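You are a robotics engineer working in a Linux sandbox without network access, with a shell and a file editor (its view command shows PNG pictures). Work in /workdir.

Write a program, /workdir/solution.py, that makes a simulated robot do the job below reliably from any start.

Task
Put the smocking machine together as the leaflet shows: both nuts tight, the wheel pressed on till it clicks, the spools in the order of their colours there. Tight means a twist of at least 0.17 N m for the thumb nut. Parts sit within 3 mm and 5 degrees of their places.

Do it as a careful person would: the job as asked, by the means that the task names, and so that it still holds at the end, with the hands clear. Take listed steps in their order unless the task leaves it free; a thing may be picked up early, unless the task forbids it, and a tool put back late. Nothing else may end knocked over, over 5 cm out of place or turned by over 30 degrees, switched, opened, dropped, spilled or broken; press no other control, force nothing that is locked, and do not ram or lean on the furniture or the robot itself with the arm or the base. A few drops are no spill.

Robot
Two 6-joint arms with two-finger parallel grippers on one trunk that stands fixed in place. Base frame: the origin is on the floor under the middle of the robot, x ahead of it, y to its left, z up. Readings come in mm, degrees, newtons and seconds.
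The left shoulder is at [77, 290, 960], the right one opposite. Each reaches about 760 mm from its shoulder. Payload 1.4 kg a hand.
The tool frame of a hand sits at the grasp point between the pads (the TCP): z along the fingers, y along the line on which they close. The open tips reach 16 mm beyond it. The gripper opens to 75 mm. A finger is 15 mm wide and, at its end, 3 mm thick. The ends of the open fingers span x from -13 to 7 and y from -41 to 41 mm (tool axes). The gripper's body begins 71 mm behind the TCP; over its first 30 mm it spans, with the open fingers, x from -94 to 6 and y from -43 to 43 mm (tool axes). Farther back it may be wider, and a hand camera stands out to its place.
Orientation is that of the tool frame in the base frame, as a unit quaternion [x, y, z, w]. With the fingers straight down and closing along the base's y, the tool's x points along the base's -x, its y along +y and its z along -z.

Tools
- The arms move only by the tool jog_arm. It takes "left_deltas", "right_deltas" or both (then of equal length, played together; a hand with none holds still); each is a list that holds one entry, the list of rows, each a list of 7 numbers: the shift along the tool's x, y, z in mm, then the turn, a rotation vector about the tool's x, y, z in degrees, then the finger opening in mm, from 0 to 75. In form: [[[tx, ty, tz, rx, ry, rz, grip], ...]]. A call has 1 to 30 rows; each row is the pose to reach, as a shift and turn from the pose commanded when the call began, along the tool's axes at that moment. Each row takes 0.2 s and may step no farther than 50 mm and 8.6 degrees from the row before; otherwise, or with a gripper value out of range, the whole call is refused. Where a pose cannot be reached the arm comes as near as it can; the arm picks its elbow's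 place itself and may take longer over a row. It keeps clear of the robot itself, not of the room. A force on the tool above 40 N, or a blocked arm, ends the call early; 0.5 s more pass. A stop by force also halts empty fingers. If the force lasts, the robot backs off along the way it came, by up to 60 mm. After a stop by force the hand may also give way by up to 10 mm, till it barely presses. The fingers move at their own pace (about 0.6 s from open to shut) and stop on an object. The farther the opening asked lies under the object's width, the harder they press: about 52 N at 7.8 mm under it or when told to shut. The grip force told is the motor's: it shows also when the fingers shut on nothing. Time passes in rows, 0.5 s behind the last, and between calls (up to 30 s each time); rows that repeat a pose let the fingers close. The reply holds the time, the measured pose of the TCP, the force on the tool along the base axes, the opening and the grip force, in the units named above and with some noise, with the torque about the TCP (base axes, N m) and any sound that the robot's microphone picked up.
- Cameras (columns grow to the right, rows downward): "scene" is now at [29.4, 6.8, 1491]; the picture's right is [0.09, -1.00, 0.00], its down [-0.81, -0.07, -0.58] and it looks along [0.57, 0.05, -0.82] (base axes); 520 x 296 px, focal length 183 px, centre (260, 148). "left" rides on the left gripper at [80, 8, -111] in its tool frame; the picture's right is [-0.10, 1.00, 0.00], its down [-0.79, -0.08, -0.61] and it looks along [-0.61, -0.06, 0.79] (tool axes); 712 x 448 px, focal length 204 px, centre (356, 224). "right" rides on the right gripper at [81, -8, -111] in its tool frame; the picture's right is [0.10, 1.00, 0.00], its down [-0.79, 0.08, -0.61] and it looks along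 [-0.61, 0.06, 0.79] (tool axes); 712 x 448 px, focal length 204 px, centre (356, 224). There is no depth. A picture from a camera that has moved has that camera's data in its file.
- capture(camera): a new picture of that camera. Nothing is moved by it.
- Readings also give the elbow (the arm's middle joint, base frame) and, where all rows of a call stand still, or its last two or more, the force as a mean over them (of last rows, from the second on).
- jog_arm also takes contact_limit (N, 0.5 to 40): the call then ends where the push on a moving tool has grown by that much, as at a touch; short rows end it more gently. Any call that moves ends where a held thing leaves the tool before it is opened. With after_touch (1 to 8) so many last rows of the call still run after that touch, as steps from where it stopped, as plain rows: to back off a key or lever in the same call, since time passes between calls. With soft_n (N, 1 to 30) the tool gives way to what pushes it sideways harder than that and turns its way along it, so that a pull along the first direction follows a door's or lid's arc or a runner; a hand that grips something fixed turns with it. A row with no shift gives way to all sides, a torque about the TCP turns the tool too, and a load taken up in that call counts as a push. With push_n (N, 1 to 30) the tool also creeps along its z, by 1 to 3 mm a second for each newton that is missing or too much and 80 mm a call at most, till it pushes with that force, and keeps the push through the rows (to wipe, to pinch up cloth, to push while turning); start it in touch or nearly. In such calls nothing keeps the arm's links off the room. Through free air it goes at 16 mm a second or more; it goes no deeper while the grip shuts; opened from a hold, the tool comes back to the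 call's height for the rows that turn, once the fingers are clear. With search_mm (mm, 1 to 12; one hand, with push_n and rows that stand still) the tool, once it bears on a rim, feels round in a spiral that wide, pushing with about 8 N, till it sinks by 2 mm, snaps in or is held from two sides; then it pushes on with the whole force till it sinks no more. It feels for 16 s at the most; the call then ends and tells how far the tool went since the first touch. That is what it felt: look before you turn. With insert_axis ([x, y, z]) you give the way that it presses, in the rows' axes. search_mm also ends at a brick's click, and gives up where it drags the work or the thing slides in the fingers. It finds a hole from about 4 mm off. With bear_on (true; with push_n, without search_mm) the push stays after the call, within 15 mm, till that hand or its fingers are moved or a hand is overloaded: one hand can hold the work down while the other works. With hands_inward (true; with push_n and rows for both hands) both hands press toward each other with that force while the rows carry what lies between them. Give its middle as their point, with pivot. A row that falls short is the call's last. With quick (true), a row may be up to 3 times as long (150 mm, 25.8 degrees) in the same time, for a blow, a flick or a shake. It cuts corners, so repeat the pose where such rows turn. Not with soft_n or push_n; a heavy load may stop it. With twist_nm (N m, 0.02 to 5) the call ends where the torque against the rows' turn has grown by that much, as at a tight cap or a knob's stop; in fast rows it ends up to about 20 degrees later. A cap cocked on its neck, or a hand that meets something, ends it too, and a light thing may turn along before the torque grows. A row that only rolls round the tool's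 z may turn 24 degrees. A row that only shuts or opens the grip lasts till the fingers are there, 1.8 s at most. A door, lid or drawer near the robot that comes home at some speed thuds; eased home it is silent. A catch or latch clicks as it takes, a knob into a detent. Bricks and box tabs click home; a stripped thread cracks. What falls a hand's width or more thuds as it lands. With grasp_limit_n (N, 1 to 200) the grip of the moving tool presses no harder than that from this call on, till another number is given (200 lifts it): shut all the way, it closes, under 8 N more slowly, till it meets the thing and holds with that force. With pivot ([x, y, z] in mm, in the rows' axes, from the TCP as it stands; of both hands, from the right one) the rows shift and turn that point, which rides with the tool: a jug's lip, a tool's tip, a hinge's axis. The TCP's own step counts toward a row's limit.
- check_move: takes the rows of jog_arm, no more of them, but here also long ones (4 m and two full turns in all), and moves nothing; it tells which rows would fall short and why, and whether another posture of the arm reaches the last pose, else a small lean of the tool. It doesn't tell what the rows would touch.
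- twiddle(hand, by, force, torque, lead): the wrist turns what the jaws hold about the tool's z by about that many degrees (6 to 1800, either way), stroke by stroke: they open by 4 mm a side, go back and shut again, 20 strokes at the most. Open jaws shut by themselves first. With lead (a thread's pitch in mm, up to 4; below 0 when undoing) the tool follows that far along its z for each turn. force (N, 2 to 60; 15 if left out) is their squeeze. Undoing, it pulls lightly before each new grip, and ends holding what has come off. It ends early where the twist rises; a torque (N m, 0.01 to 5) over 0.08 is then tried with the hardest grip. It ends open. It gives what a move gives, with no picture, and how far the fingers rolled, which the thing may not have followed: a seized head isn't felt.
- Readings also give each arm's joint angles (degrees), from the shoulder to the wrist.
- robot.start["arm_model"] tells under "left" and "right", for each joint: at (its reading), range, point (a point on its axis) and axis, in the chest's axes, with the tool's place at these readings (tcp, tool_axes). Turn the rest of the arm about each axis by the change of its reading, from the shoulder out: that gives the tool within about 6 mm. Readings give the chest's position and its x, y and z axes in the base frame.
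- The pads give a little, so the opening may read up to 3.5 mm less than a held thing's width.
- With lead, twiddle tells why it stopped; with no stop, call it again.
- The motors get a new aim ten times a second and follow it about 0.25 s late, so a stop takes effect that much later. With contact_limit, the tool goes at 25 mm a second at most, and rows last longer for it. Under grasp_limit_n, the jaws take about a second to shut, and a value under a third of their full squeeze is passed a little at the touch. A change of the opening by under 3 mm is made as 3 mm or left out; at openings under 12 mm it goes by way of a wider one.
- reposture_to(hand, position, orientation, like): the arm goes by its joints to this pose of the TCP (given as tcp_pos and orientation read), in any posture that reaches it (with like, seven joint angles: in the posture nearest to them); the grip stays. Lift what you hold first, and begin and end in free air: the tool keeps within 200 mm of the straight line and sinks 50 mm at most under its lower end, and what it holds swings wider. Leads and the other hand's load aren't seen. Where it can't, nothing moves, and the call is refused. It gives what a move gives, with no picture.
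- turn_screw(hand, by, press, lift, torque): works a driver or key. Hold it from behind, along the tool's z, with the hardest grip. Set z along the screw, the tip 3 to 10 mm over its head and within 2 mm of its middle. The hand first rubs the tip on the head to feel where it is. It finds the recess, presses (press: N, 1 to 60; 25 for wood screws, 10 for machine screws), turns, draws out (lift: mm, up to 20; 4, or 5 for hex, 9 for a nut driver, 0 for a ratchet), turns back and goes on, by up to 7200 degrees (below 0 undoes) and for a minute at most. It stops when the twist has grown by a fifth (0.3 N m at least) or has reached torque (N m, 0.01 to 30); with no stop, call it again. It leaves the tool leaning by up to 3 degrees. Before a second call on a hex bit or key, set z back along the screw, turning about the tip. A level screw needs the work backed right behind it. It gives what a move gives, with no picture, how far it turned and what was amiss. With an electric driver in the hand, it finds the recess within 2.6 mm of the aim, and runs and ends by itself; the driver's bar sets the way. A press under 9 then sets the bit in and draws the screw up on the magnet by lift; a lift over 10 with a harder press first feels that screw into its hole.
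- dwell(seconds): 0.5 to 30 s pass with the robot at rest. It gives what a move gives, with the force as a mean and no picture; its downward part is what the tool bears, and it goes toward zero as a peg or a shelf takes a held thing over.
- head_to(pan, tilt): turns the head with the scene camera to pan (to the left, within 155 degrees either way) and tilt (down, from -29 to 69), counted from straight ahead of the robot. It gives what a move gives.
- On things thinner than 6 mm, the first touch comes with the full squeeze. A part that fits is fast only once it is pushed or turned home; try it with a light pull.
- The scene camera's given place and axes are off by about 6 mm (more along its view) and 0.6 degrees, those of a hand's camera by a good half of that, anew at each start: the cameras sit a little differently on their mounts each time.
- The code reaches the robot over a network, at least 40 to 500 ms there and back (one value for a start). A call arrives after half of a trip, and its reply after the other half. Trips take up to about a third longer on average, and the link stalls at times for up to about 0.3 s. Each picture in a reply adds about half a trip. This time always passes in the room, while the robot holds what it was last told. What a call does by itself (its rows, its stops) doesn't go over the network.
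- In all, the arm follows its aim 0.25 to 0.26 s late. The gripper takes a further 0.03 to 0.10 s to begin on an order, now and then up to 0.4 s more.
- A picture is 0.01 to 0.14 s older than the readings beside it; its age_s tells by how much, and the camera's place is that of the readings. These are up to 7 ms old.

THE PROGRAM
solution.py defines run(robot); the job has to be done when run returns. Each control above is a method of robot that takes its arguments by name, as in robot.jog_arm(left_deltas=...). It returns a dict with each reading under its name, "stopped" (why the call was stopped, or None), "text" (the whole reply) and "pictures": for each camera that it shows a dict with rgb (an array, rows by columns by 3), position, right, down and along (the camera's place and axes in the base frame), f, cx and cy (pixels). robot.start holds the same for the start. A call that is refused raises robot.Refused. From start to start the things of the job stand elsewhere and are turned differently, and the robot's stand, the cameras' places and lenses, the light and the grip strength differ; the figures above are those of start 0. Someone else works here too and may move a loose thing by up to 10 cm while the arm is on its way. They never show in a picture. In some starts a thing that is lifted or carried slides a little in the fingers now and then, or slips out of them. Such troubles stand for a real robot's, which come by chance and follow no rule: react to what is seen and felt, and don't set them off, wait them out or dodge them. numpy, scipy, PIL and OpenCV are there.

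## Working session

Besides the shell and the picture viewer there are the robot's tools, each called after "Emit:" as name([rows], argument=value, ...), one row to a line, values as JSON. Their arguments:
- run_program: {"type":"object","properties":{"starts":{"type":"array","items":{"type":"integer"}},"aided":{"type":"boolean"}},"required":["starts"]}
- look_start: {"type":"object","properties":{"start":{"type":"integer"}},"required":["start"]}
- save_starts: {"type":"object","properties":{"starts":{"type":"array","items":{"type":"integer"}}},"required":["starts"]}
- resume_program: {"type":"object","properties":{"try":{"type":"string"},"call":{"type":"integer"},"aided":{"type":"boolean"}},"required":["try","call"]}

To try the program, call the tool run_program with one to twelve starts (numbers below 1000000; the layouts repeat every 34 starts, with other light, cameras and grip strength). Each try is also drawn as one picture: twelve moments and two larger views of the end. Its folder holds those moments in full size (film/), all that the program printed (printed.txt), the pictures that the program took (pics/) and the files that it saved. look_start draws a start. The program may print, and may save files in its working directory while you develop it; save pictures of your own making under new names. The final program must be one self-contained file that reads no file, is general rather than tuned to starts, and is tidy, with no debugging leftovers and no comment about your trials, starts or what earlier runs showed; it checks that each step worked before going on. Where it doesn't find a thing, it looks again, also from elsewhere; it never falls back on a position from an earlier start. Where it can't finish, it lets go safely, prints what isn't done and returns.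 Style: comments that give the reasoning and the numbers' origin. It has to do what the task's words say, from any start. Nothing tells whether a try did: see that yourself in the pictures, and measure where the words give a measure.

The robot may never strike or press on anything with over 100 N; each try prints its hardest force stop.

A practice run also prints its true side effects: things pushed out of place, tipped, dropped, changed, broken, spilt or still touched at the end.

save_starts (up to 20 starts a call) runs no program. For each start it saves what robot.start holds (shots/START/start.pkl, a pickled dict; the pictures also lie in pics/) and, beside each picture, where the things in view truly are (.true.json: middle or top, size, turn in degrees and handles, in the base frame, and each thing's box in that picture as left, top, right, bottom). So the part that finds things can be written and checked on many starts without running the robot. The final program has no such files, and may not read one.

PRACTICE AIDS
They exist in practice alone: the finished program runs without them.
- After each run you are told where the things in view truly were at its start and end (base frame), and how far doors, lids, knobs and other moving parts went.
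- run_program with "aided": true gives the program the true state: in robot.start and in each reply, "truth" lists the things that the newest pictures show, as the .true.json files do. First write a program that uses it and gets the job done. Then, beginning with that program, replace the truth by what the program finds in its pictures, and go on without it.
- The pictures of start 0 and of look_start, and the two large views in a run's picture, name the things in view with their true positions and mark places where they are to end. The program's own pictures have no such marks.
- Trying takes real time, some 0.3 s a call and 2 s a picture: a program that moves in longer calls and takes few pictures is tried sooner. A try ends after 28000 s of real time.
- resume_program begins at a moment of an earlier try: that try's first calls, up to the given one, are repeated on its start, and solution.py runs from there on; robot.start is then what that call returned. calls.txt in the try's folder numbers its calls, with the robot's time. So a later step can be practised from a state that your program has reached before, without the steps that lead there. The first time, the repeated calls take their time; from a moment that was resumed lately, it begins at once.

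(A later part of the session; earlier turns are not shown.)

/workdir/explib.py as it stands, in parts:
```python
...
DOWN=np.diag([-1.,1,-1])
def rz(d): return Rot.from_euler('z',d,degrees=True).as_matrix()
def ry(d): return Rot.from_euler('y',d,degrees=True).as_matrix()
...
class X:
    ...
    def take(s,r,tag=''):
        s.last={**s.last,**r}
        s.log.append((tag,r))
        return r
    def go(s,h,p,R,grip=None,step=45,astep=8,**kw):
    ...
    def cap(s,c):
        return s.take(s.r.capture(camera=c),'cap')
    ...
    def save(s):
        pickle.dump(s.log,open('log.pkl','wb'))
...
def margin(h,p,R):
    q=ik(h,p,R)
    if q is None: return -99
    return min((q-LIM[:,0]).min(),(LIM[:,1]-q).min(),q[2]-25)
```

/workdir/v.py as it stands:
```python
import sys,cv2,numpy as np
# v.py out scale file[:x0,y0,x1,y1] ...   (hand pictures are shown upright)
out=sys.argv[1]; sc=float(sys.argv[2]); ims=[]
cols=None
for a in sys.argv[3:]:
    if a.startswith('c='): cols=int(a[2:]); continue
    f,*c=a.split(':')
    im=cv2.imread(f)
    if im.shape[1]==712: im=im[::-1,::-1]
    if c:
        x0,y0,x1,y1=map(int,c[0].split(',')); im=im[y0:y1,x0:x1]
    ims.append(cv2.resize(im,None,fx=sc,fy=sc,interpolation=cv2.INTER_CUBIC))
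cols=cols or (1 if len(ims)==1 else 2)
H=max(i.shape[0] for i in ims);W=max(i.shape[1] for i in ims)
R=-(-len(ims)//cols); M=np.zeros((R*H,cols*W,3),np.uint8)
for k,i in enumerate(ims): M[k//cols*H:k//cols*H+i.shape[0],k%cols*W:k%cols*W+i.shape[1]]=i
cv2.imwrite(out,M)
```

View /tmp/a.png

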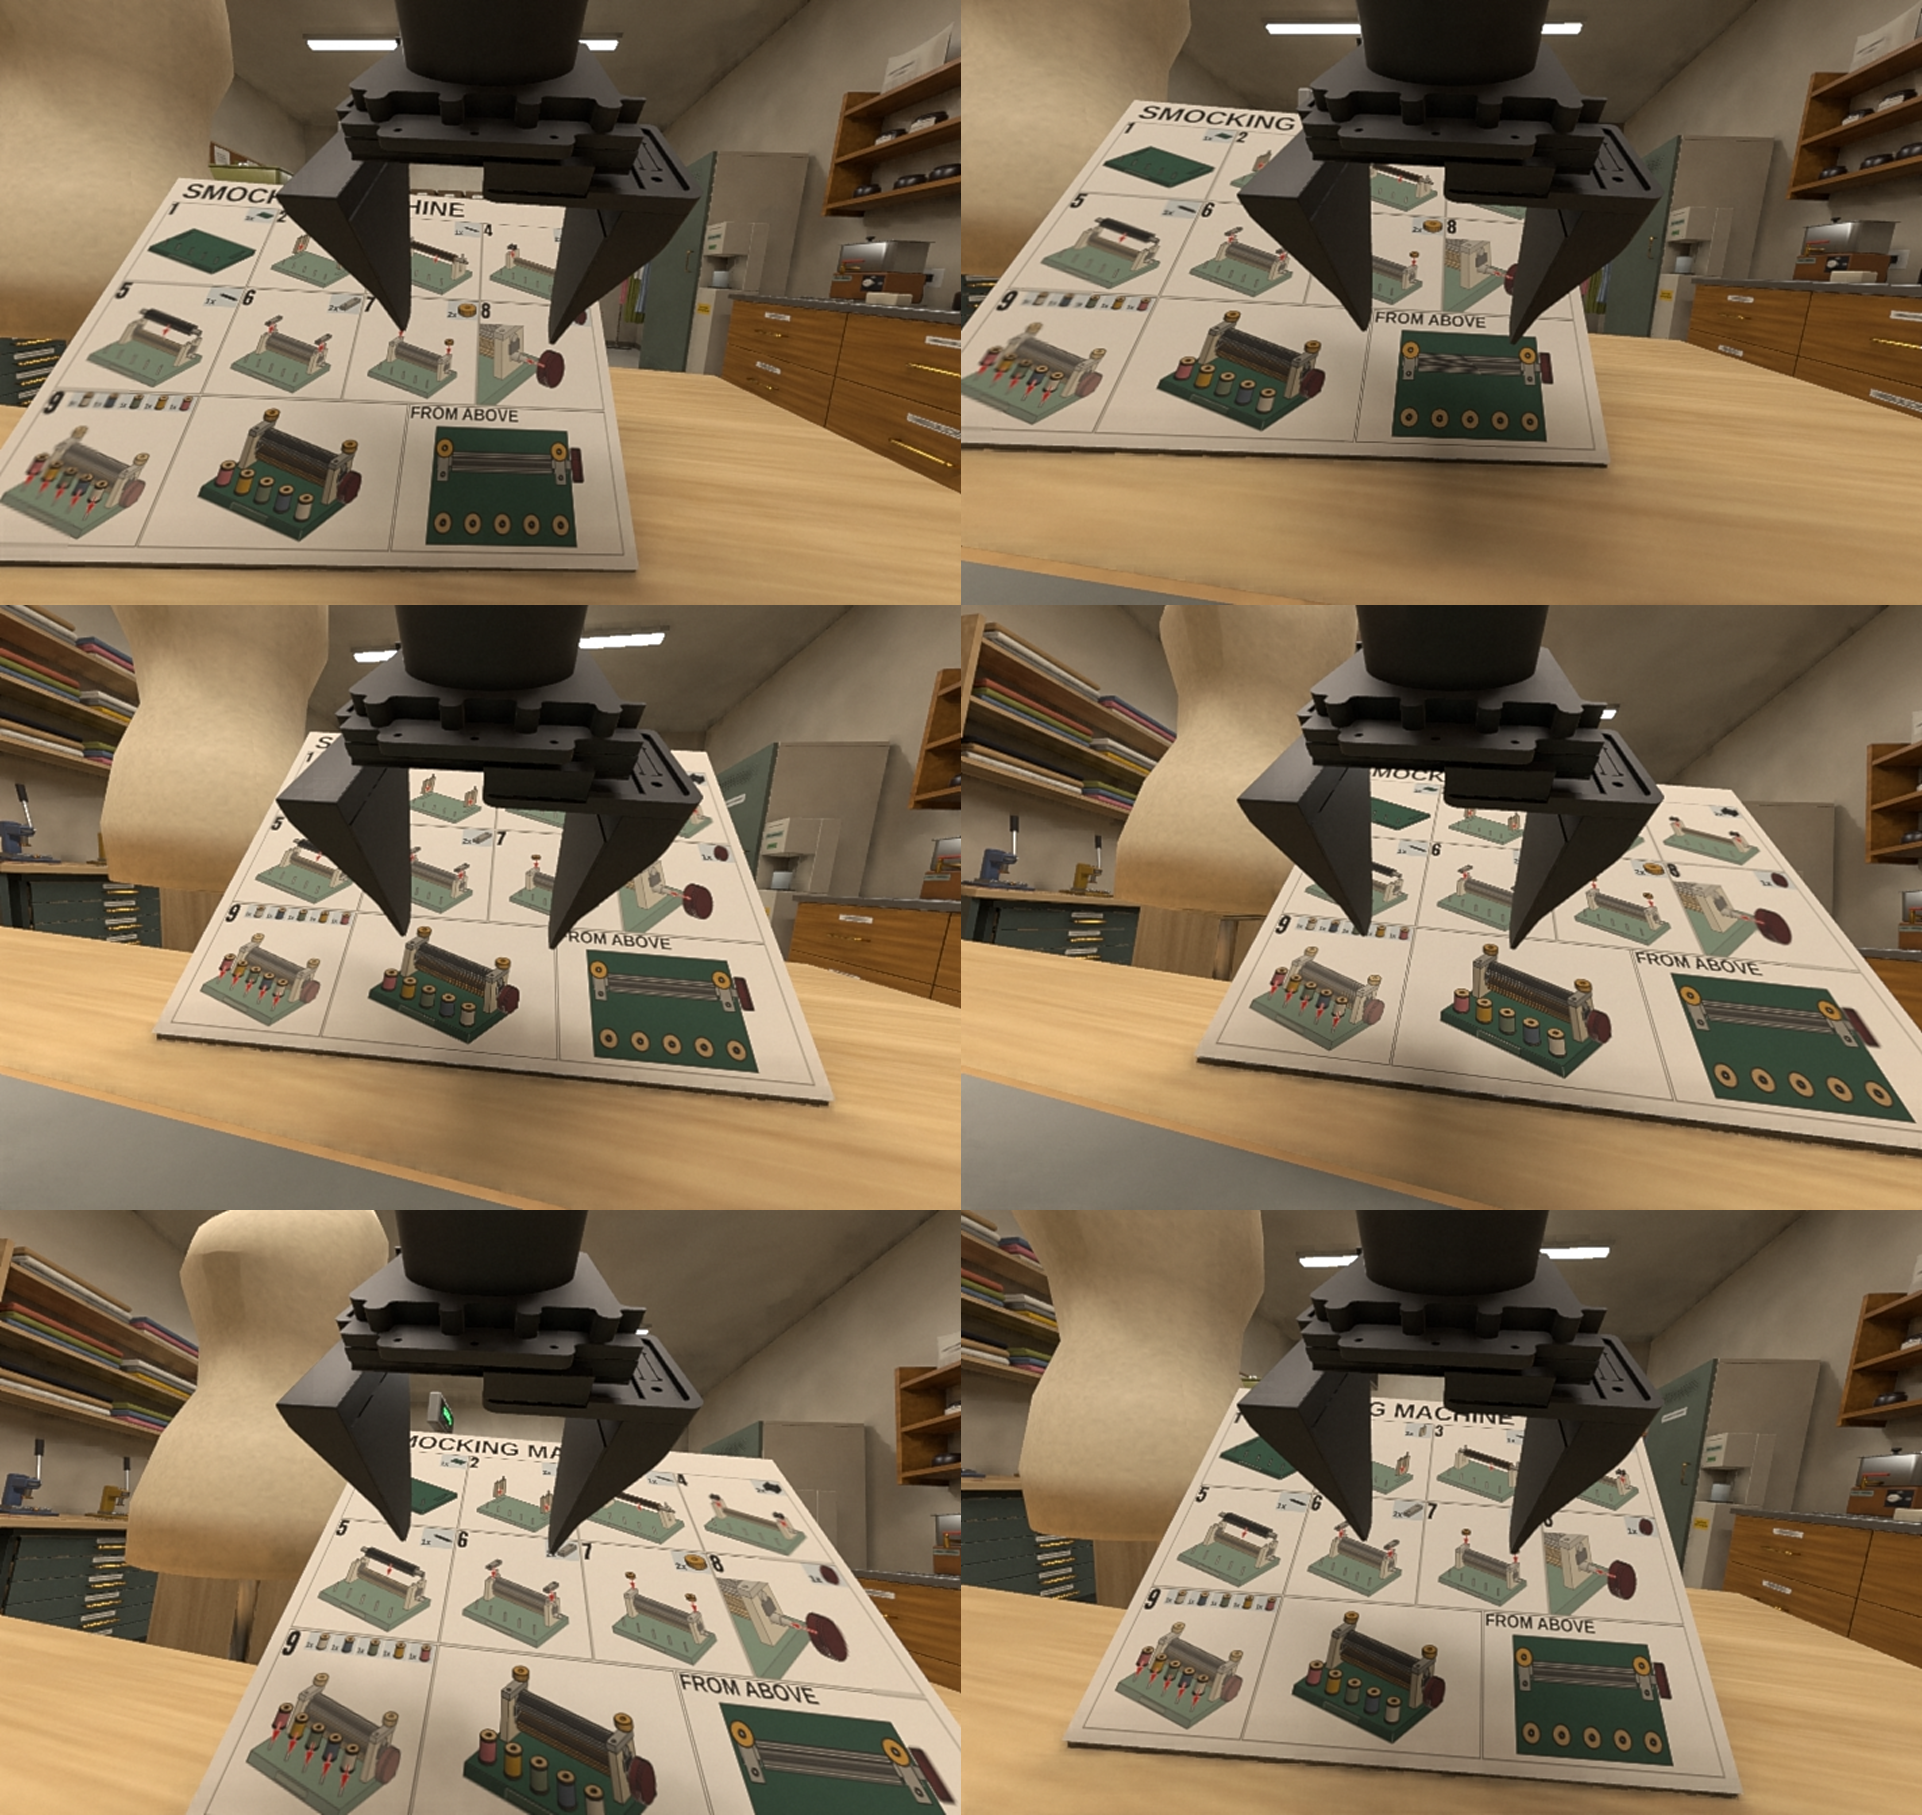

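```bash
cd /workdir; P=runs/005_start0/pics; python3 v.py /tmp/a.png 4 $P/022_right.png:170,300,470,448 $P/022_right.png:350,190,650,350 $P/008_right.png:130,280,430,420 $P/022_right.png:220,170,520,330 
python3 - <<'E'
import cv2,json,numpy as np
tiles=[]
for s in range(34):
    T=json.load(open(f'shots/{s}/pics/000_scene.true.json'))['things']
    ck=[t['centre'] for t in T if t['name']=='drive roller'][0]
    bx,by=ck[0],ck[1]+260
    best=None
    for c in ('scene',):
        cam=json.load(open(f'shots/{s}/pics/000_{c}.json')); im=cv2.imread(f'shots/{s}/pics/000_{c}.png')
        U,V=np.meshgrid(np.linspace(300,-300,240),np.linspace(420,-40,184))
        P=np.stack([bx+215+V*0.5,by+U,740+V*0.866],-1)-cam['position']
        z=P@cam['along']; u=cam['cx']+cam['f']*(P@cam['right'])/z; v=cam['cy']+cam['f']*(P@cam['down'])/z
        t=cv2.remap(im,u.astype('f4'),v.astype('f4'),cv2.INTER_CUBIC); cv2.putText(t,str(s),(3,14),0,.5,(0,255,255)); tiles.append(t)
tiles+=[tiles[0]*0]
cv2.imwrite('/tmp/b.png',np.vstack([np.hstack(tiles[i:i+7]) for i in range(0,35,7)]))
E
```

```text
(no output)
```

View /tmp/a.png

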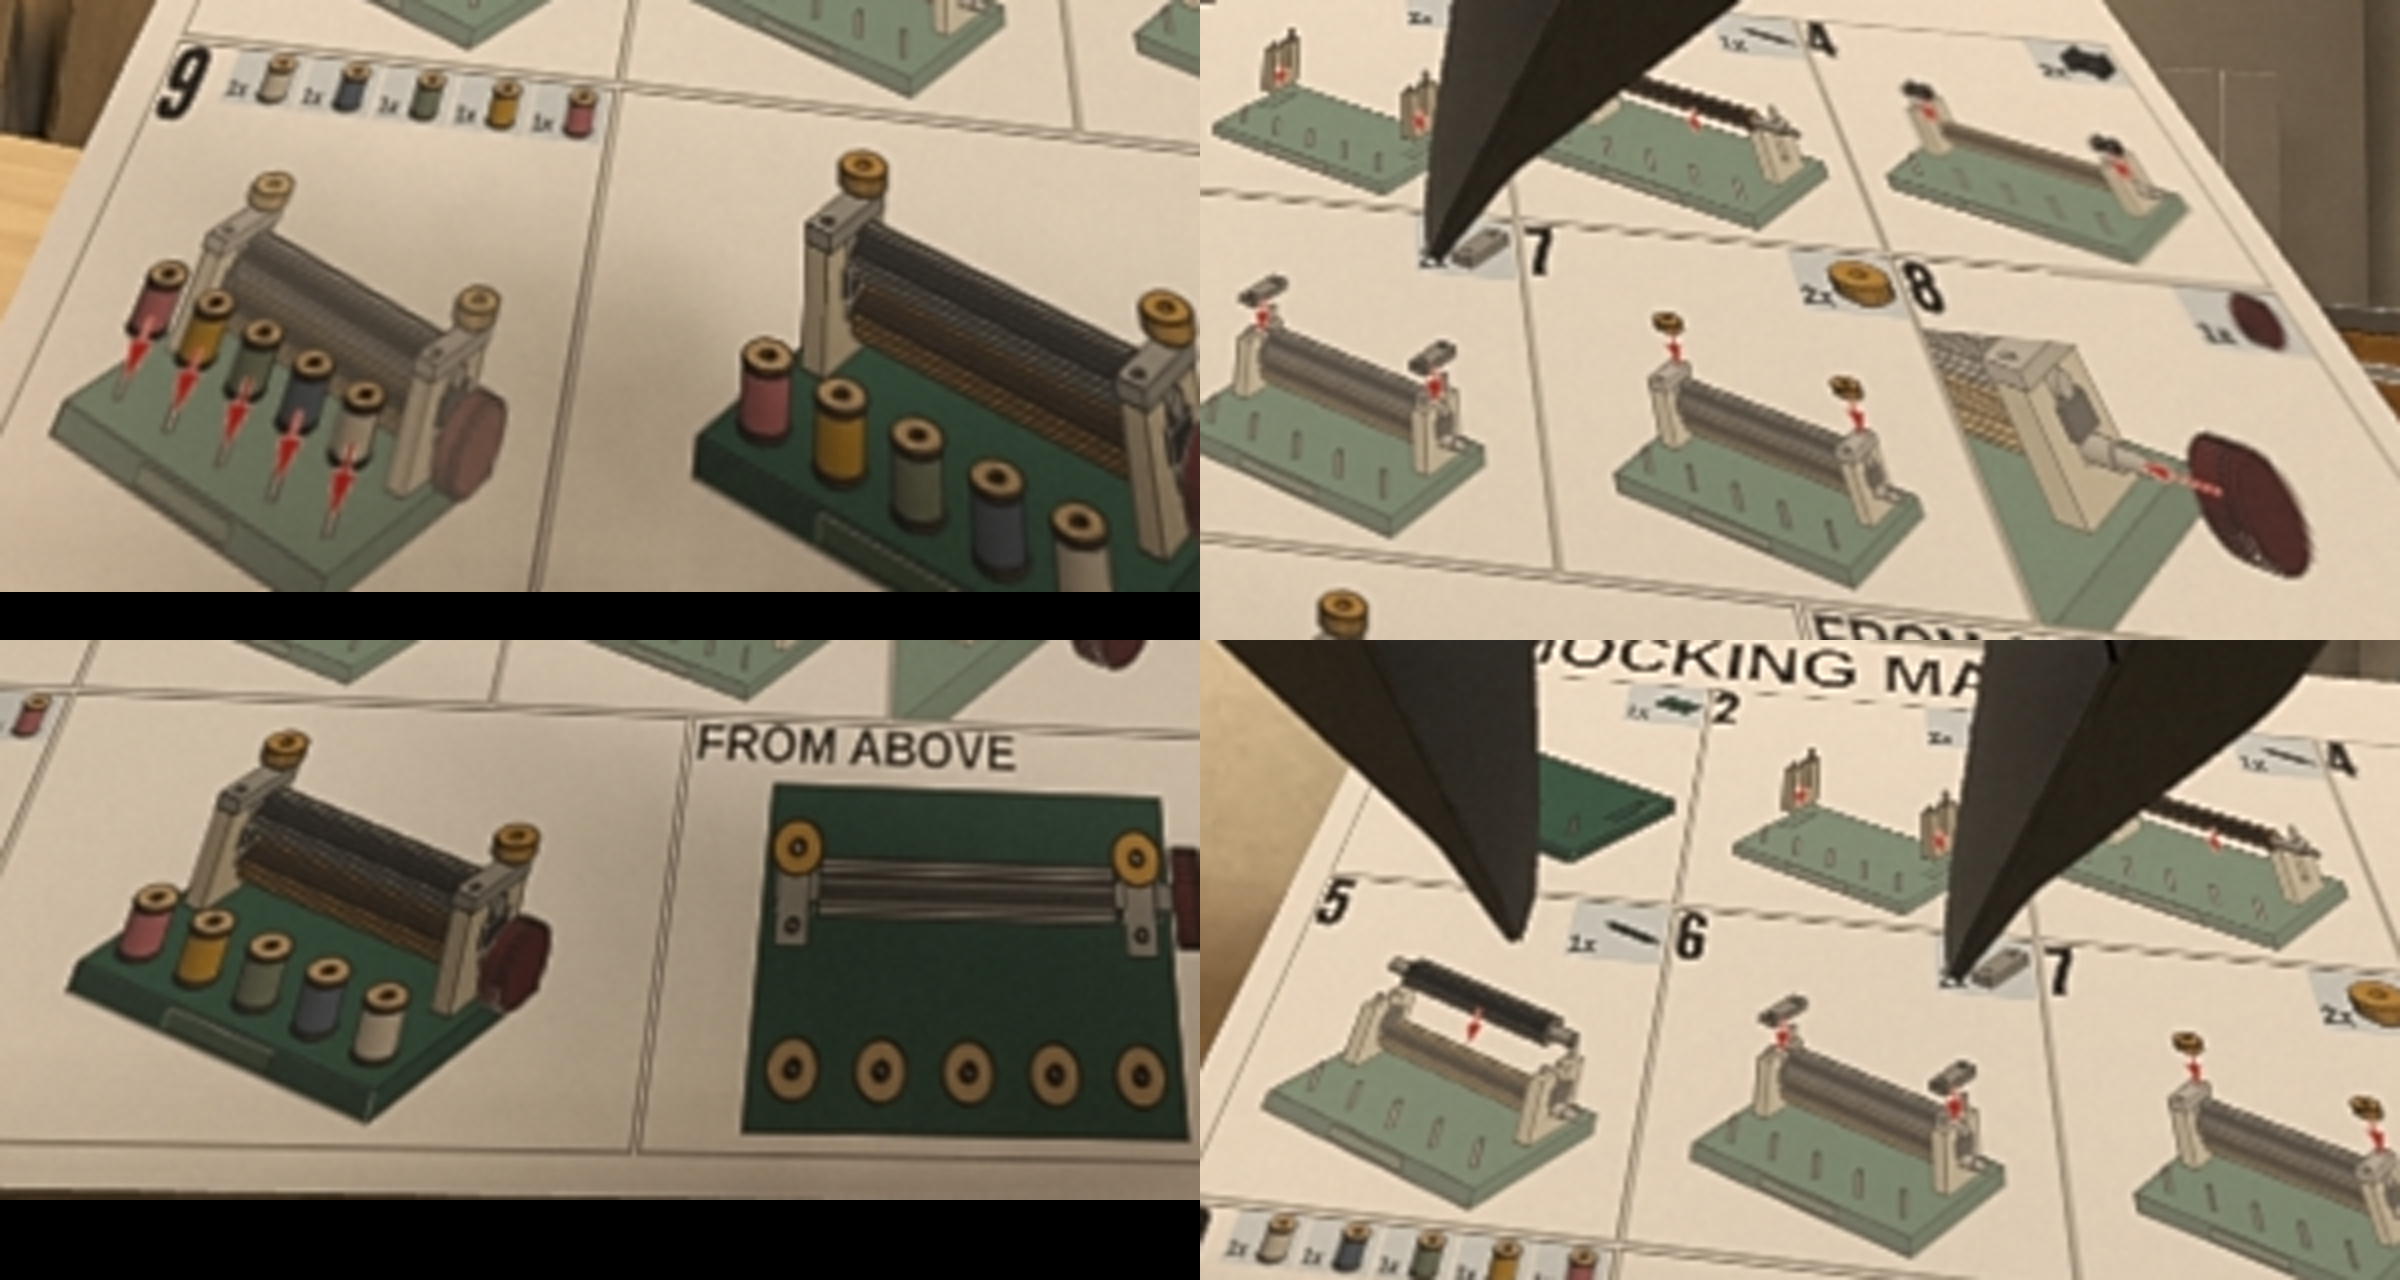

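View /tmp/b.png

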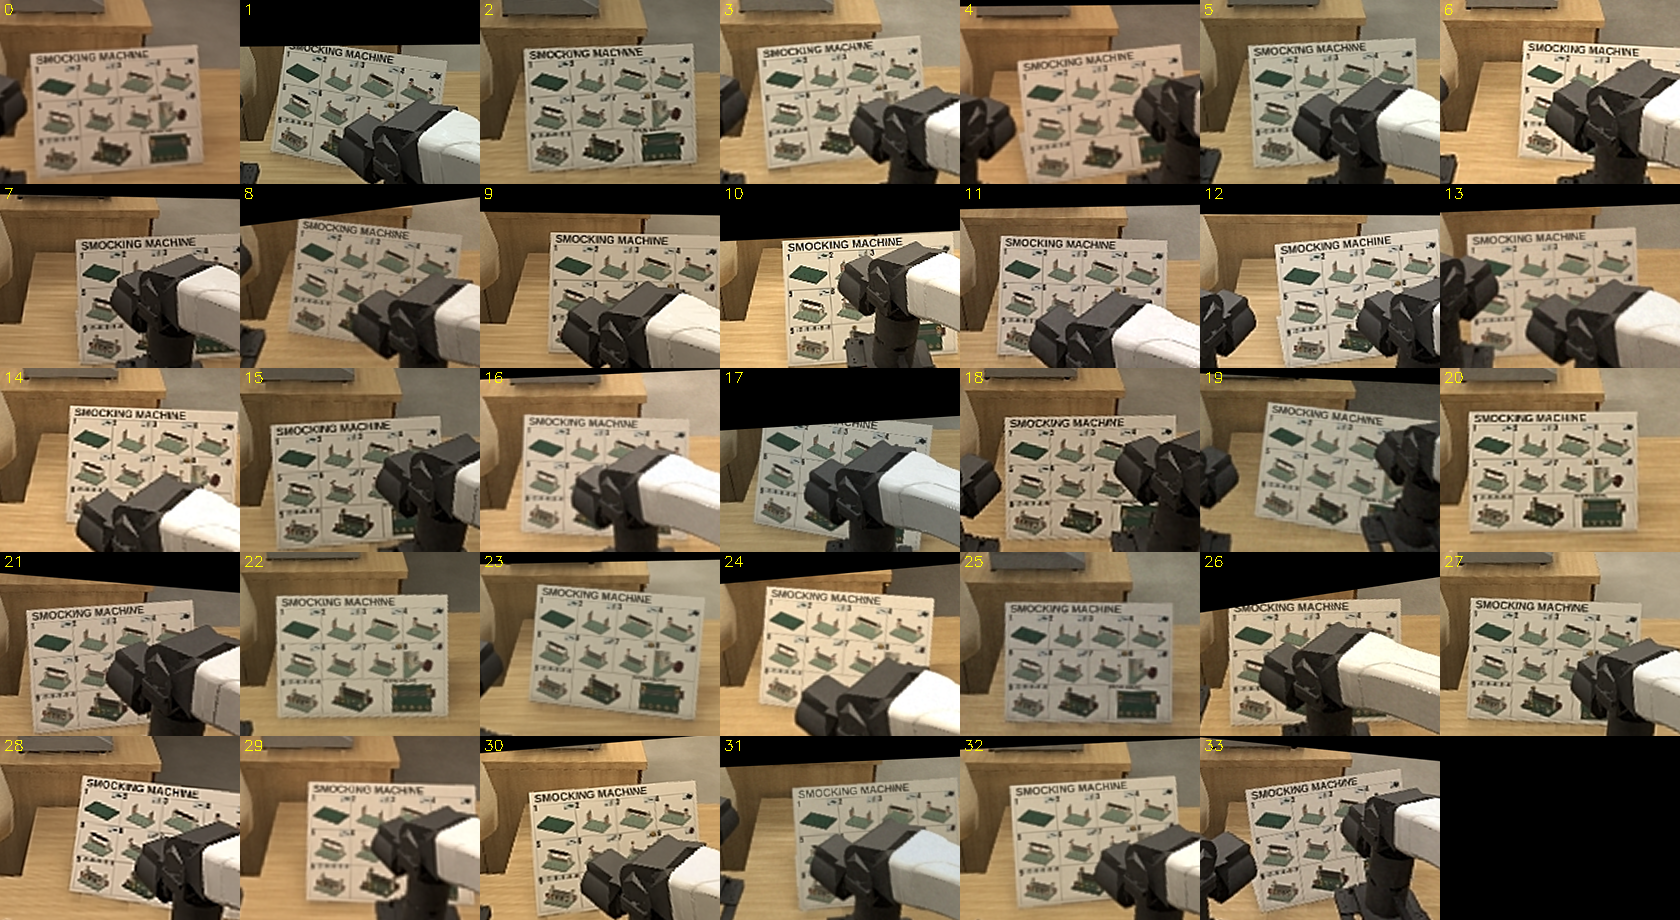

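```bash
cd /workdir; cat >> explib.py <<'E'
def shot(x,h,p,az,t,roll=0,cap=True):
    R=rz(az)@ry(-t)@rz(roll)@DOWN
    m=margin(h,p,R)
    if m<0: print('unreachable',p,az,t,m); return
    x.go(h,p,R); x.take(x.r.dwell(seconds=0.5),'dwell')
    if cap: x.cap(h)
E
cat > solution.py <<'E'
import sys; sys.path.insert(0,'/workdir')
from explib import *
def run(robot):
    x=X(robot)
    S=lambda *a,**k: shot(x,*a,**k)
    # base (410,0), cheeks (460,285),(460,215), rollers (410,-260),(480,-250), wheel (286,-320)
    S('left',[330,400,950],0,0); S('right',[330,-400,950],0,0)
    x.cap('scene')
    S('right',[400,-50,850],20,0)
    S('right',[460,0,820],20,10)
    S('right',[400,-20,820],80,0)
    S('right',[400,-200,830],0,0)
    S('right',[480,-200,820],0,0)
    S('right',[480,-330,820],0,0)
    S('right',[420,-330,810],80,10)
    S('right',[420,-340,810],80,30)
    S('right',[420,-400,830],0,0)
    S('right',[340,-390,800],0,10)
    S('right',[300,-390,830],0,10)
    S('right',[220,-330,830],70,10)
    S('right',[220,-280,830],70,20)
    S('right',[220,-280,830],-70,10)
    S('right',[220,-250,800],0,0)
    S('right',[360,-250,800],0,10)
    S('right',[400,-160,790],0,10)
    S('right',[330,-400,950],0,0,cap=False)
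    S('left',[400,250,880],0,0)
    S('left',[520,250,880],0,10)
    S('left',[520,370,880],0,20)
    S('left',[460,200,880],-80,0)
    S('left',[460,160,880],-80,20)
    S('left',[460,370,850],-80,20)
    S('left',[400,400,830],0,0)
    S('left',[450,450,790],0,10)
    S('left',[380,450,790],0,25)
    S('left',[280,290,820],0,0)
    S('left',[330,400,950],0,0,cap=False)
    x.save()
E
```

```text
(no output)
```

Emit:
run_program(starts=[5], aided=true)

```text
start 5: the program ran to its end; ended at 136 s after 92 calls; force stops 0; side effects: none; picture: runs/006_start5/film.png
truly, at the start (base frame, mm): slotted cheek middle [460.0, 285.0, 793.0], turned -90.0 degrees; bearing block middle [391.0, 482.0, 747.0], turned -169.0 degrees; top strap middle [228.0, 280.0, 753.0], turned 115.0 degrees; slotted cheek middle [460.0, 215.0, 793.0], turned -90.0 degrees; bearing block middle [382.0, 428.0, 747.0], turned -91.0 degrees; top strap middle [392.0, 151.0, 753.0], turned 19.0 degrees; drive roller middle [410.0, -260.0, 767.0], turned 180.0 degrees; top roller middle [480.0, -250.0, 767.0], turned 180.0 degrees; gathering spool middle [487.0, 130.0, 764.0], turned 111.0 degrees; gathering spool middle [324.0, 288.0, 764.0], turned 104.0 degrees; gathering spool middle [334.0, 142.0, 764.0], turned -57.0 degrees; gathering spool middle [357.0, 350.0, 764.0], turned -79.0 degrees; gathering spool middle [443.0, 357.0, 764.0], turned 107.0 degrees; thumb nut middle [357.0, -157.0, 756.0], turned 102.0 degrees; thumb nut middle [221.0, -21.0, 756.0], turned -161.0 degrees; hand wheel middle [286.0, -320.0, 773.0], turned 180.0 degrees
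truly, at the end (base frame, mm): slotted cheek middle [460.0, 285.0, 793.0], turned -90.0 degrees; bearing block middle [391.0, 482.0, 747.0], turned -169.0 degrees; top strap middle [228.0, 280.0, 753.0], turned 115.0 degrees; slotted cheek middle [460.0, 215.0, 793.0], turned -90.0 degrees; bearing block middle [382.0, 428.0, 747.0], turned -91.0 degrees; top strap middle [392.0, 151.0, 753.0], turned 19.0 degrees; drive roller middle [410.0, -260.0, 767.0], turned 180.0 degrees; top roller middle [480.0, -250.0, 767.0], turned 180.0 degrees; gathering spool middle [487.0, 130.0, 764.0], turned 111.0 degrees; gathering spool middle [324.0, 288.0, 764.0], turned 104.0 degrees; gathering spool middle [334.0, 142.0, 764.0], turned -57.0 degrees; gathering spool middle [357.0, 350.0, 764.0], turned -79.0 degrees; gathering spool middle [443.0, 357.0, 764.0], turned 107.0 degrees; thumb nut middle [357.0, -157.0, 756.0], turned 102.0 degrees; thumb nut middle [221.0, -21.0, 756.0], turned -161.0 degrees; hand wheel middle [286.0, -320.0, 773.0], turned 180.0 degrees
7 -0.38 -0.57] F [2.3, -1.0, -0.5] J [-5.5, -14.4, 0.0, 152.2, 39.1, 81.0, -74.7] pics []
right cmd [ 220. -280.  830.] err [ 1.2 -2.   0.2] [-0.77  0.41  0.63] F [-1.8, 0.9, -0.4] J [2.1, -18.8, 0.0, 154.9, 36.8, 72.2, -67.3] pics []
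right cmd [ 220. -280.  830.] err [-1.7  0.7 -0.5] [ 0.73 -8.51 93.04] F [3.9, -1.2, -0.6] J [3.1, -21.1, 0.0, 156.8, 29.6, 81.0, -18.6] pics []
right cmd [ 220. -250.  800.] err [ -8.  -27.4  21.8] [  5.39 -14.54  39.52] F [0.2, -1.1, 2.1] J [8.0, -20.6, 0.0, 158.3, 29.3, 81.9, -30.8] pics []
right cmd [ 360. -250.  800.] err [-47.   56.8  59.5] [  5.14 -14.16  41.  ] F [-3.4, -2.4, -0.7] J [20.9, -4.7, 0.0, 138.5, 22.7, 81.8, -18.7] pics []
right cmd [ 400. -160.  790.] err [-114.1   64.    67. ] [  5.   -14.15  41.21] F [-3.6, -4.2, -0.3] J [42.3, 1.7, 0.0, 133.2, 20.5, 90.7, 0.8] pics []
right cmd [ 330. -400.  950.] err [28.1 52.4 42.9] [  4.11 -14.9   39.89] F [-4.5, 1.5, -2.3] J [-8.7, 2.7, 0.0, 98.0, 68.3, 79.6, -47.8] pics []
left cmd [400. 250. 880.] err [-0.2  1.4  4.2] [ 0.23  0.34 -0.57] F [-5.3, 1.3, -1.5] J [7.3, 28.4, 0.0, 91.0, 60.9, 90.1, 6.8] pics []
left cmd [520. 250. 880.] err [ 0.7 -1.4  4.8] [-0.58 -0.33  0.06] F [-9.2, 0.5, -1.2] J [5.9, 46.6, 0.0, 60.0, 63.1, 90.5, 6.0] pics []
left cmd [520. 370. 880.] err [-5.   4.8 -1.9] [0.15 1.11 0.49] F [2.2, 0.7, 0.3] J [-9.5, 36.9, 0.0, 78.6, 45.8, 87.2, -8.5] pics []
left cmd [460. 200. 880.] err [ 1.7 -1.6  0.1] [-0.69 -0.47  0.23] F [-8.3, 3.3, -1.0] J [19.3, 38.3, 0.0, 76.0, 65.0, 89.5, -60.5] pics []
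left cmd [460. 160. 880.] err [-1.4  2.8 -1.7] [0.71 0.8  0.26] F [7.3, -3.0, -0.2] J [17.4, 32.4, 0.0, 85.1, 54.0, 72.9, -61.0] pics []
left cmd [460. 370. 850.] err [-1.5  1.3 -1.7] [ 0.55 -0.09  0.41] F [-7.1, -2.5, -0.1] J [-12.2, 34.0, 0.0, 89.6, 56.9, 70.5, -91.8] pics []
left cmd [400. 400. 830.] err [0.4 0.4 0.3] [-0.34 -0.34 -0.57] F [-5.0, -1.4, 0.9] J [-14.8, 34.1, 0.0, 95.0, 50.7, 89.5, -15.4] pics []
left cmd [450. 450. 790.] err [-1.4 -1.2 -0.2] [0.07 0.82 0.47] F [0.7, -0.2, 1.8] J [-20.2, 42.6, 0.0, 89.6, 39.1, 87.0, -19.5] pics []
left cmd [380. 450. 790.] err [-5.7 -1.3 -3.3] [-0.01  1.1   0.58] F [4.0, 3.2, -2.5] J [-27.3, 22.0, 0.0, 127.1, 9.3, 79.6, -24.7] pics []
left cmd [280. 290. 820.] err [1.7 1.5 0.6] [-0.57 -0.11 -0.46] F [-1.4, -0.1, -1.8] J [1.6, 10.7, 0.0, 132.0, 37.2, 89.4, 1.0] pics []
left cmd [330. 400. 950.] err [-1.5 -1.6 -1.1] [-0.34 -0.34  0.46] F [-5.7, -0.7, -2.9] J [-17.7, 12.2, 0.0, 98.0, 69.5, 89.6, -17.3] pics []
```

```bash
cd /workdir; cat runs/006_start5/printed.txt | cut -c1-170 | head -18; python3 - <<'E'
import pickle
L=pickle.load(open('runs/006_start5/log.pkl','rb'))
std=set(L[0][1].keys())
for tag,r in L:
    ex=[l for l in r['text'].split('\n') if not l.startswith(('left','right','clock','chest','head','taken'))]
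    if ex: print(tag,r.get('clock'),ex)
seen={}
for tag,r in L:
    for t in r.get('truth',[]): seen[t['name']]=t
for t in seen.values(): print(t)
E
ls runs/006_start5/pics/*.png | xargs -n1 basename | tr '\n' ' '
```

```text
left cmd [330. 400. 950.] err [-2.7  0.7  0.3] [0.34 0.46 0.46] F [-5.2, -1.7, -2.5] J [-17.7, 12.6, 0.0, 97.4, 70.3, 90.5, -17.3] pics []
right cmd [ 330. -400.  950.] err [-2.6  0.9  0.2] [-0.34  0.34 -0.34] F [-3.8, 1.9, -1.0] J [-17.5, 12.4, 0.0, 97.6, 70.1, 90.5, -17.1] pics []
right cmd [400. -50. 850.] err [1.  1.1 0.4] [ 0.6  -0.13  0.39] F [-6.6, -5.1, -0.3] J [34.7, 48.0, 0.0, 66.1, 65.4, 89.5, 14.3] pics []
right cmd [460.   0. 820.] err [-1.4 -3.2 -0.3] [0.12 0.22 0.72] F [-5.9, -5.1, 0.8] J [36.2, 59.9, 0.0, 50.2, 60.3, 92.4, 15.3] pics []
right cmd [400. -20. 820.] err [ 1.6 -1.1 -3. ] [-0.26 -0.22 -0.55] F [7.0, 6.7, -2.1] J [42.8, 53.1, 0.0, 64.8, 62.1, 90.3, -36.7] pics []
right cmd [ 400. -200.  830.] err [-0.7 -0.5 -1.4] [-0.8   0.23  0.57] F [7.1, 1.6, -1.8] J [14.9, 34.8, 0.0, 94.4, 51.4, 90.7, 14.3] pics []
right cmd [ 480. -200.  820.] err [ 3.3 -2.8  0.4] [-0.57 -0.8  -0.46] F [-8.9, -2.9, 0.4] J [11.9, 52.5, 0.0, 64.9, 61.9, 90.7, 12.4] pics []
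right cmd [ 480. -330.  820.] err [-4.7  0.6 -2.7] [-0.57  0.46 -0.57] F [9.4, -0.3, -0.5] J [-3.5, 49.6, 0.0, 71.2, 59.7, 90.7, -2.9] pics []
right cmd [ 420. -330.  810.] err [-1.2 -0.2 -2.3] [-0.58  0.57 -0.54] F [4.8, 0.5, -2.4] J [-2.3, 29.6, 0.0, 107.0, 42.6, 80.7, -81.7] pics []
right cmd [ 420. -340.  810.] err [ 2.1 -2.3  0.7] [-0.74 -0.22 -0.24] F [0.3, -0.6, 0.9] J [-13.4, 30.3, 0.0, 106.3, 44.8, 60.7, -93.6] pics []
right cmd [ 420. -400.  830.] err [1.1 1.8 0.8] [ 0.34 -0.57  0.8 ] F [-7.7, 2.4, -0.5] J [-13.8, 37.8, 0.0, 88.6, 53.1, 89.5, -14.5] pics []
right cmd [ 340. -390.  800.] err [-3.4 -3.1 -2.1] [-0.2   0.94 -0.36] F [4.8, -1.0, -1.8] J [-17.5, 19.4, 0.0, 125.8, 26.0, 87.5, -16.9] pics []
right cmd [ 300. -390.  830.] err [ 2.7 -3.5 -0.8] [-0.55 -0.1  -0.28] F [4.7, -1.2, -1.2] J [-19.7, 7.8, 0.0, 131.9, 30.6, 87.1, -19.2] pics []
right cmd [ 220. -330.  830.] err [ 2.7 -1.5 -0.7] [-0.67 -0.38 -0.57] F [2.3, -1.0, -0.5] J [-5.5, -14.4, 0.0, 152.2, 39.1, 81.0, -74.7] pics []
right cmd [ 220. -280.  830.] err [ 1.2 -2.   0.2] [-0.77  0.41  0.63] F [-1.8, 0.9, -0.4] J [2.1, -18.8, 0.0, 154.9, 36.8, 72.2, -67.3] pics []
right cmd [ 220. -280.  830.] err [-1.7  0.7 -0.5] [ 0.73 -8.51 93.04] F [3.9, -1.2, -0.6] J [3.1, -21.1, 0.0, 156.8, 29.6, 81.0, -18.6] pics []
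right cmd [ 220. -250.  800.] err [ -8.  -27.4  21.8] [  5.39 -14.54  39.52] F [0.2, -1.1, 2.1] J [8.0, -20.6, 0.0, 158.3, 29.3, 81.9, -30.8] pics []
right cmd [ 360. -250.  800.] err [-47.   56.8  59.5] [  5.14 -14.16  41.  ] F [-3.4, -2.4, -0.7] J [20.9, -4.7, 0.0, 138.5, 22.7, 81.8, -18.7] pics []
{'name': 'slotted cheek', 'centre': [460.0, 215.0, 793.0], 'size': [12.0, 50.0, 85.0], 'yaw': -90.0, 'tilt': 0, 'foot_top_z': [751.0, 836.0]}
{'name': 'bearing block', 'centre': [382.0, 428.0, 747.0], 'size': [19.0, 22.0, 14.0], 'yaw': -91.0, 'tilt': 0, 'foot_top_z': [740.0, 754.0]}
{'name': 'top strap', 'centre': [392.0, 151.0, 753.0], 'size': [15.0, 50.0, 9.0], 'yaw': 19.0, 'tilt': 0, 'foot_top_z': [749.0, 758.0]}
{'name': 'drive roller', 'centre': [410.0, -260.0, 767.0], 'size': [25.0, 25.0, 207.0], 'yaw': 180.0, 'tilt': 90, 'foot_top_z': [754.0, 780.0]}
{'name': 'top roller', 'centre': [480.0, -250.0, 767.0], 'size': [25.0, 25.0, 188.0], 'yaw': 180.0, 'tilt': 90, 'foot_top_z': [754.0, 780.0]}
{'name': 'gathering spool', 'centre': [443.0, 357.0, 764.0], 'size': [24.0, 23.0, 30.0], 'yaw': 107.0, 'tilt': 0, 'foot_top_z': [749.0, 779.0]}
{'name': 'thumb nut', 'centre': [221.0, -21.0, 756.0], 'size': [25.0, 24.0, 14.0], 'yaw': -161.0, 'tilt': 0, 'foot_top_z': [749.0, 763.0]}
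{'name': 'hand wheel', 'centre': [286.0, -320.0, 773.0], 'size': [44.0, 44.0, 16.0], 'yaw': 180.0, 'tilt': 90, 'foot_top_z': [749.0, 796.0]}
{'name': 'smocking machine base', 'centre': [410.0, 0.0, 768.0], 'size': [200.0, 140.0, 38.0], 'yaw': -90.0, 'tilt': 0, 'foot_top_z': [749.0, 787.0]}
{'name': 'smocking parts board', 'centre': [380.0, 0.0, 753.0], 'size': [800.0, 320.0, 27.0], 'yaw': -90.0, 'tilt': 0, 'foot_top_z': [740.0, 767.0]}
{'name': 'dress form', 'centre': [860.0, 470.0, 770.0], 'size': [380.0, 380.0, 1540.0], 'yaw': 80.0, 'tilt': 0, 'foot_top_z': [0.0, 1540.0]}
000_left.png 000_right.png 000_scene.png 003_left.png 007_right.png 008_scene.png 011_right.png 015_right.png 019_right.png 023_right.png 027_right.png 030_right.png 034_right.png 038_right.png 042_right.png 045_right.png 049_right.png 053_right.png 057_right.png 060_right.png 064_right.png 068_right.png 071_right.png 077_left.png 081_left.png 085_left.png 089_left.png 092_left.png 096_left.png 100_left.png 103_left.png 107_left.png 110_left.png 
```

```bash
cd /workdir; python3 - <<'E'
import pickle
L=pickle.load(open('runs/006_start5/log.pkl','rb'))
for i,(tag,r) in enumerate(L):
    if 44<=i<=57 and tag!='cap': print(i,tag,r['clock'],r['right_tcp_pos'],r['right_joint angles'],r['stopped'],[ (k,v) for k,v in r.items() if 'allow' in k or k not in L[0][1]])
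print(L[50][1]['text'])
E
P=runs/006_start5/pics; python3 v.py /tmp/a.png 1.4 $P/015_right.png $P/019_right.png $P/027_right.png $P/030_right.png $P/038_right.png $P/045_right.png
```

```text
44 dwell 67.7 [221.4, -281.8, 830.4] [2.1, -18.8, 0.0, 154.8, 36.8, 72.1, -67.3] None []
46 jog 70.8 [218.3, -279.3, 829.5] [3.1, -21.1, 0.0, 156.8, 29.6, 81.0, -18.6] None [('right hand out of reach, approached as far as the arm can', "row 7 (row 7: the arm would meet the robot's body; short by 1.0 mm and 7.0 degrees)"), ("right joints allow a turn about the tool's z of", [0.0, -30.0])]
47 dwell 72.2 [218.7, -279.1, 829.5] [3.2, -21.2, 0.0, 157.0, 29.4, 81.2, -18.1] None []
49 jog 74.3 [212.0, -277.4, 821.8] [8.0, -20.6, 0.0, 158.3, 29.3, 81.9, -30.8] None [('right hand out of reach, approached as far as the arm can', "row 3 (row 3: the arm would meet the robot's body; short by 3.0 mm and 5.0 degrees)"), ("right joints allow a turn about the tool's z of", [10.0, 0.0])]
50 dwell 75.8 [211.9, -277.8, 821.7] [8.0, -20.6, 0.0, 158.4, 29.3, 82.0, -31.1] None []
52 jog 78.5 [313.0, -193.2, 859.5] [20.9, -4.7, 0.0, 138.5, 22.7, 81.8, -18.7] None [("right joints allow a turn about the tool's z of", [140.0, -100.0])]
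53 dwell 79.9 [313.1, -193.1, 859.6] [20.9, -4.7, 0.0, 138.5, 22.7, 81.8, -18.7] None []
55 jog 82.5 [285.9, -96.0, 857.0] [42.3, 1.7, 0.0, 133.2, 20.5, 90.7, 0.8] None [("right joints allow a turn about the tool's z of", [120.0, -120.0])]
56 dwell 83.9 [286.0, -95.9, 857.1] [42.3, 1.7, 0.0, 133.1, 20.5, 90.7, 0.8] None []
clock: 75.8
left_tcp_pos: [328.5, 400.7, 950.1]
left_orientation: [-0.002, 1.0, 0.003, -0.003]
left_force: [-0.5, -0.7, -0.2]
left_mean force: [-0.16, -0.08, 0.25]
left_moment: [0.0, 0.03, 0.04]
left_gripper_width: 75.0
left_grip_force: 0.0
left_joint angles: [-17.7, 12.8, 0.0, 97.2, 70.2, 90.4, -17.5]
left_elbow: [135.1, 323.8, 1217.1]
right_tcp_pos: [211.9, -277.8, 821.7]
right_orientation: [-0.339, 0.931, 0.045, 0.124]
right_force: [1.4, -0.9, 1.7]
right_mean force: [2.08, -0.81, 1.24]
right_moment: [0.05, 0.08, -0.08]
right_gripper_width: 75.0
right_grip_force: 0.2
right_joint angles: [8.0, -20.6, 0.0, 158.4, 29.3, 82.0, -31.1]
right_elbow: [-12.0, -309.9, 1207.0]
chest position: [0.2, -0.2, 960.1]
chest axes: [[1.0, 0.0, 0.0], [0.0, 1.0, 0.0], [0.0, 0.0, 1.0]]
head pan, tilt: [14.9, 60.4]
```

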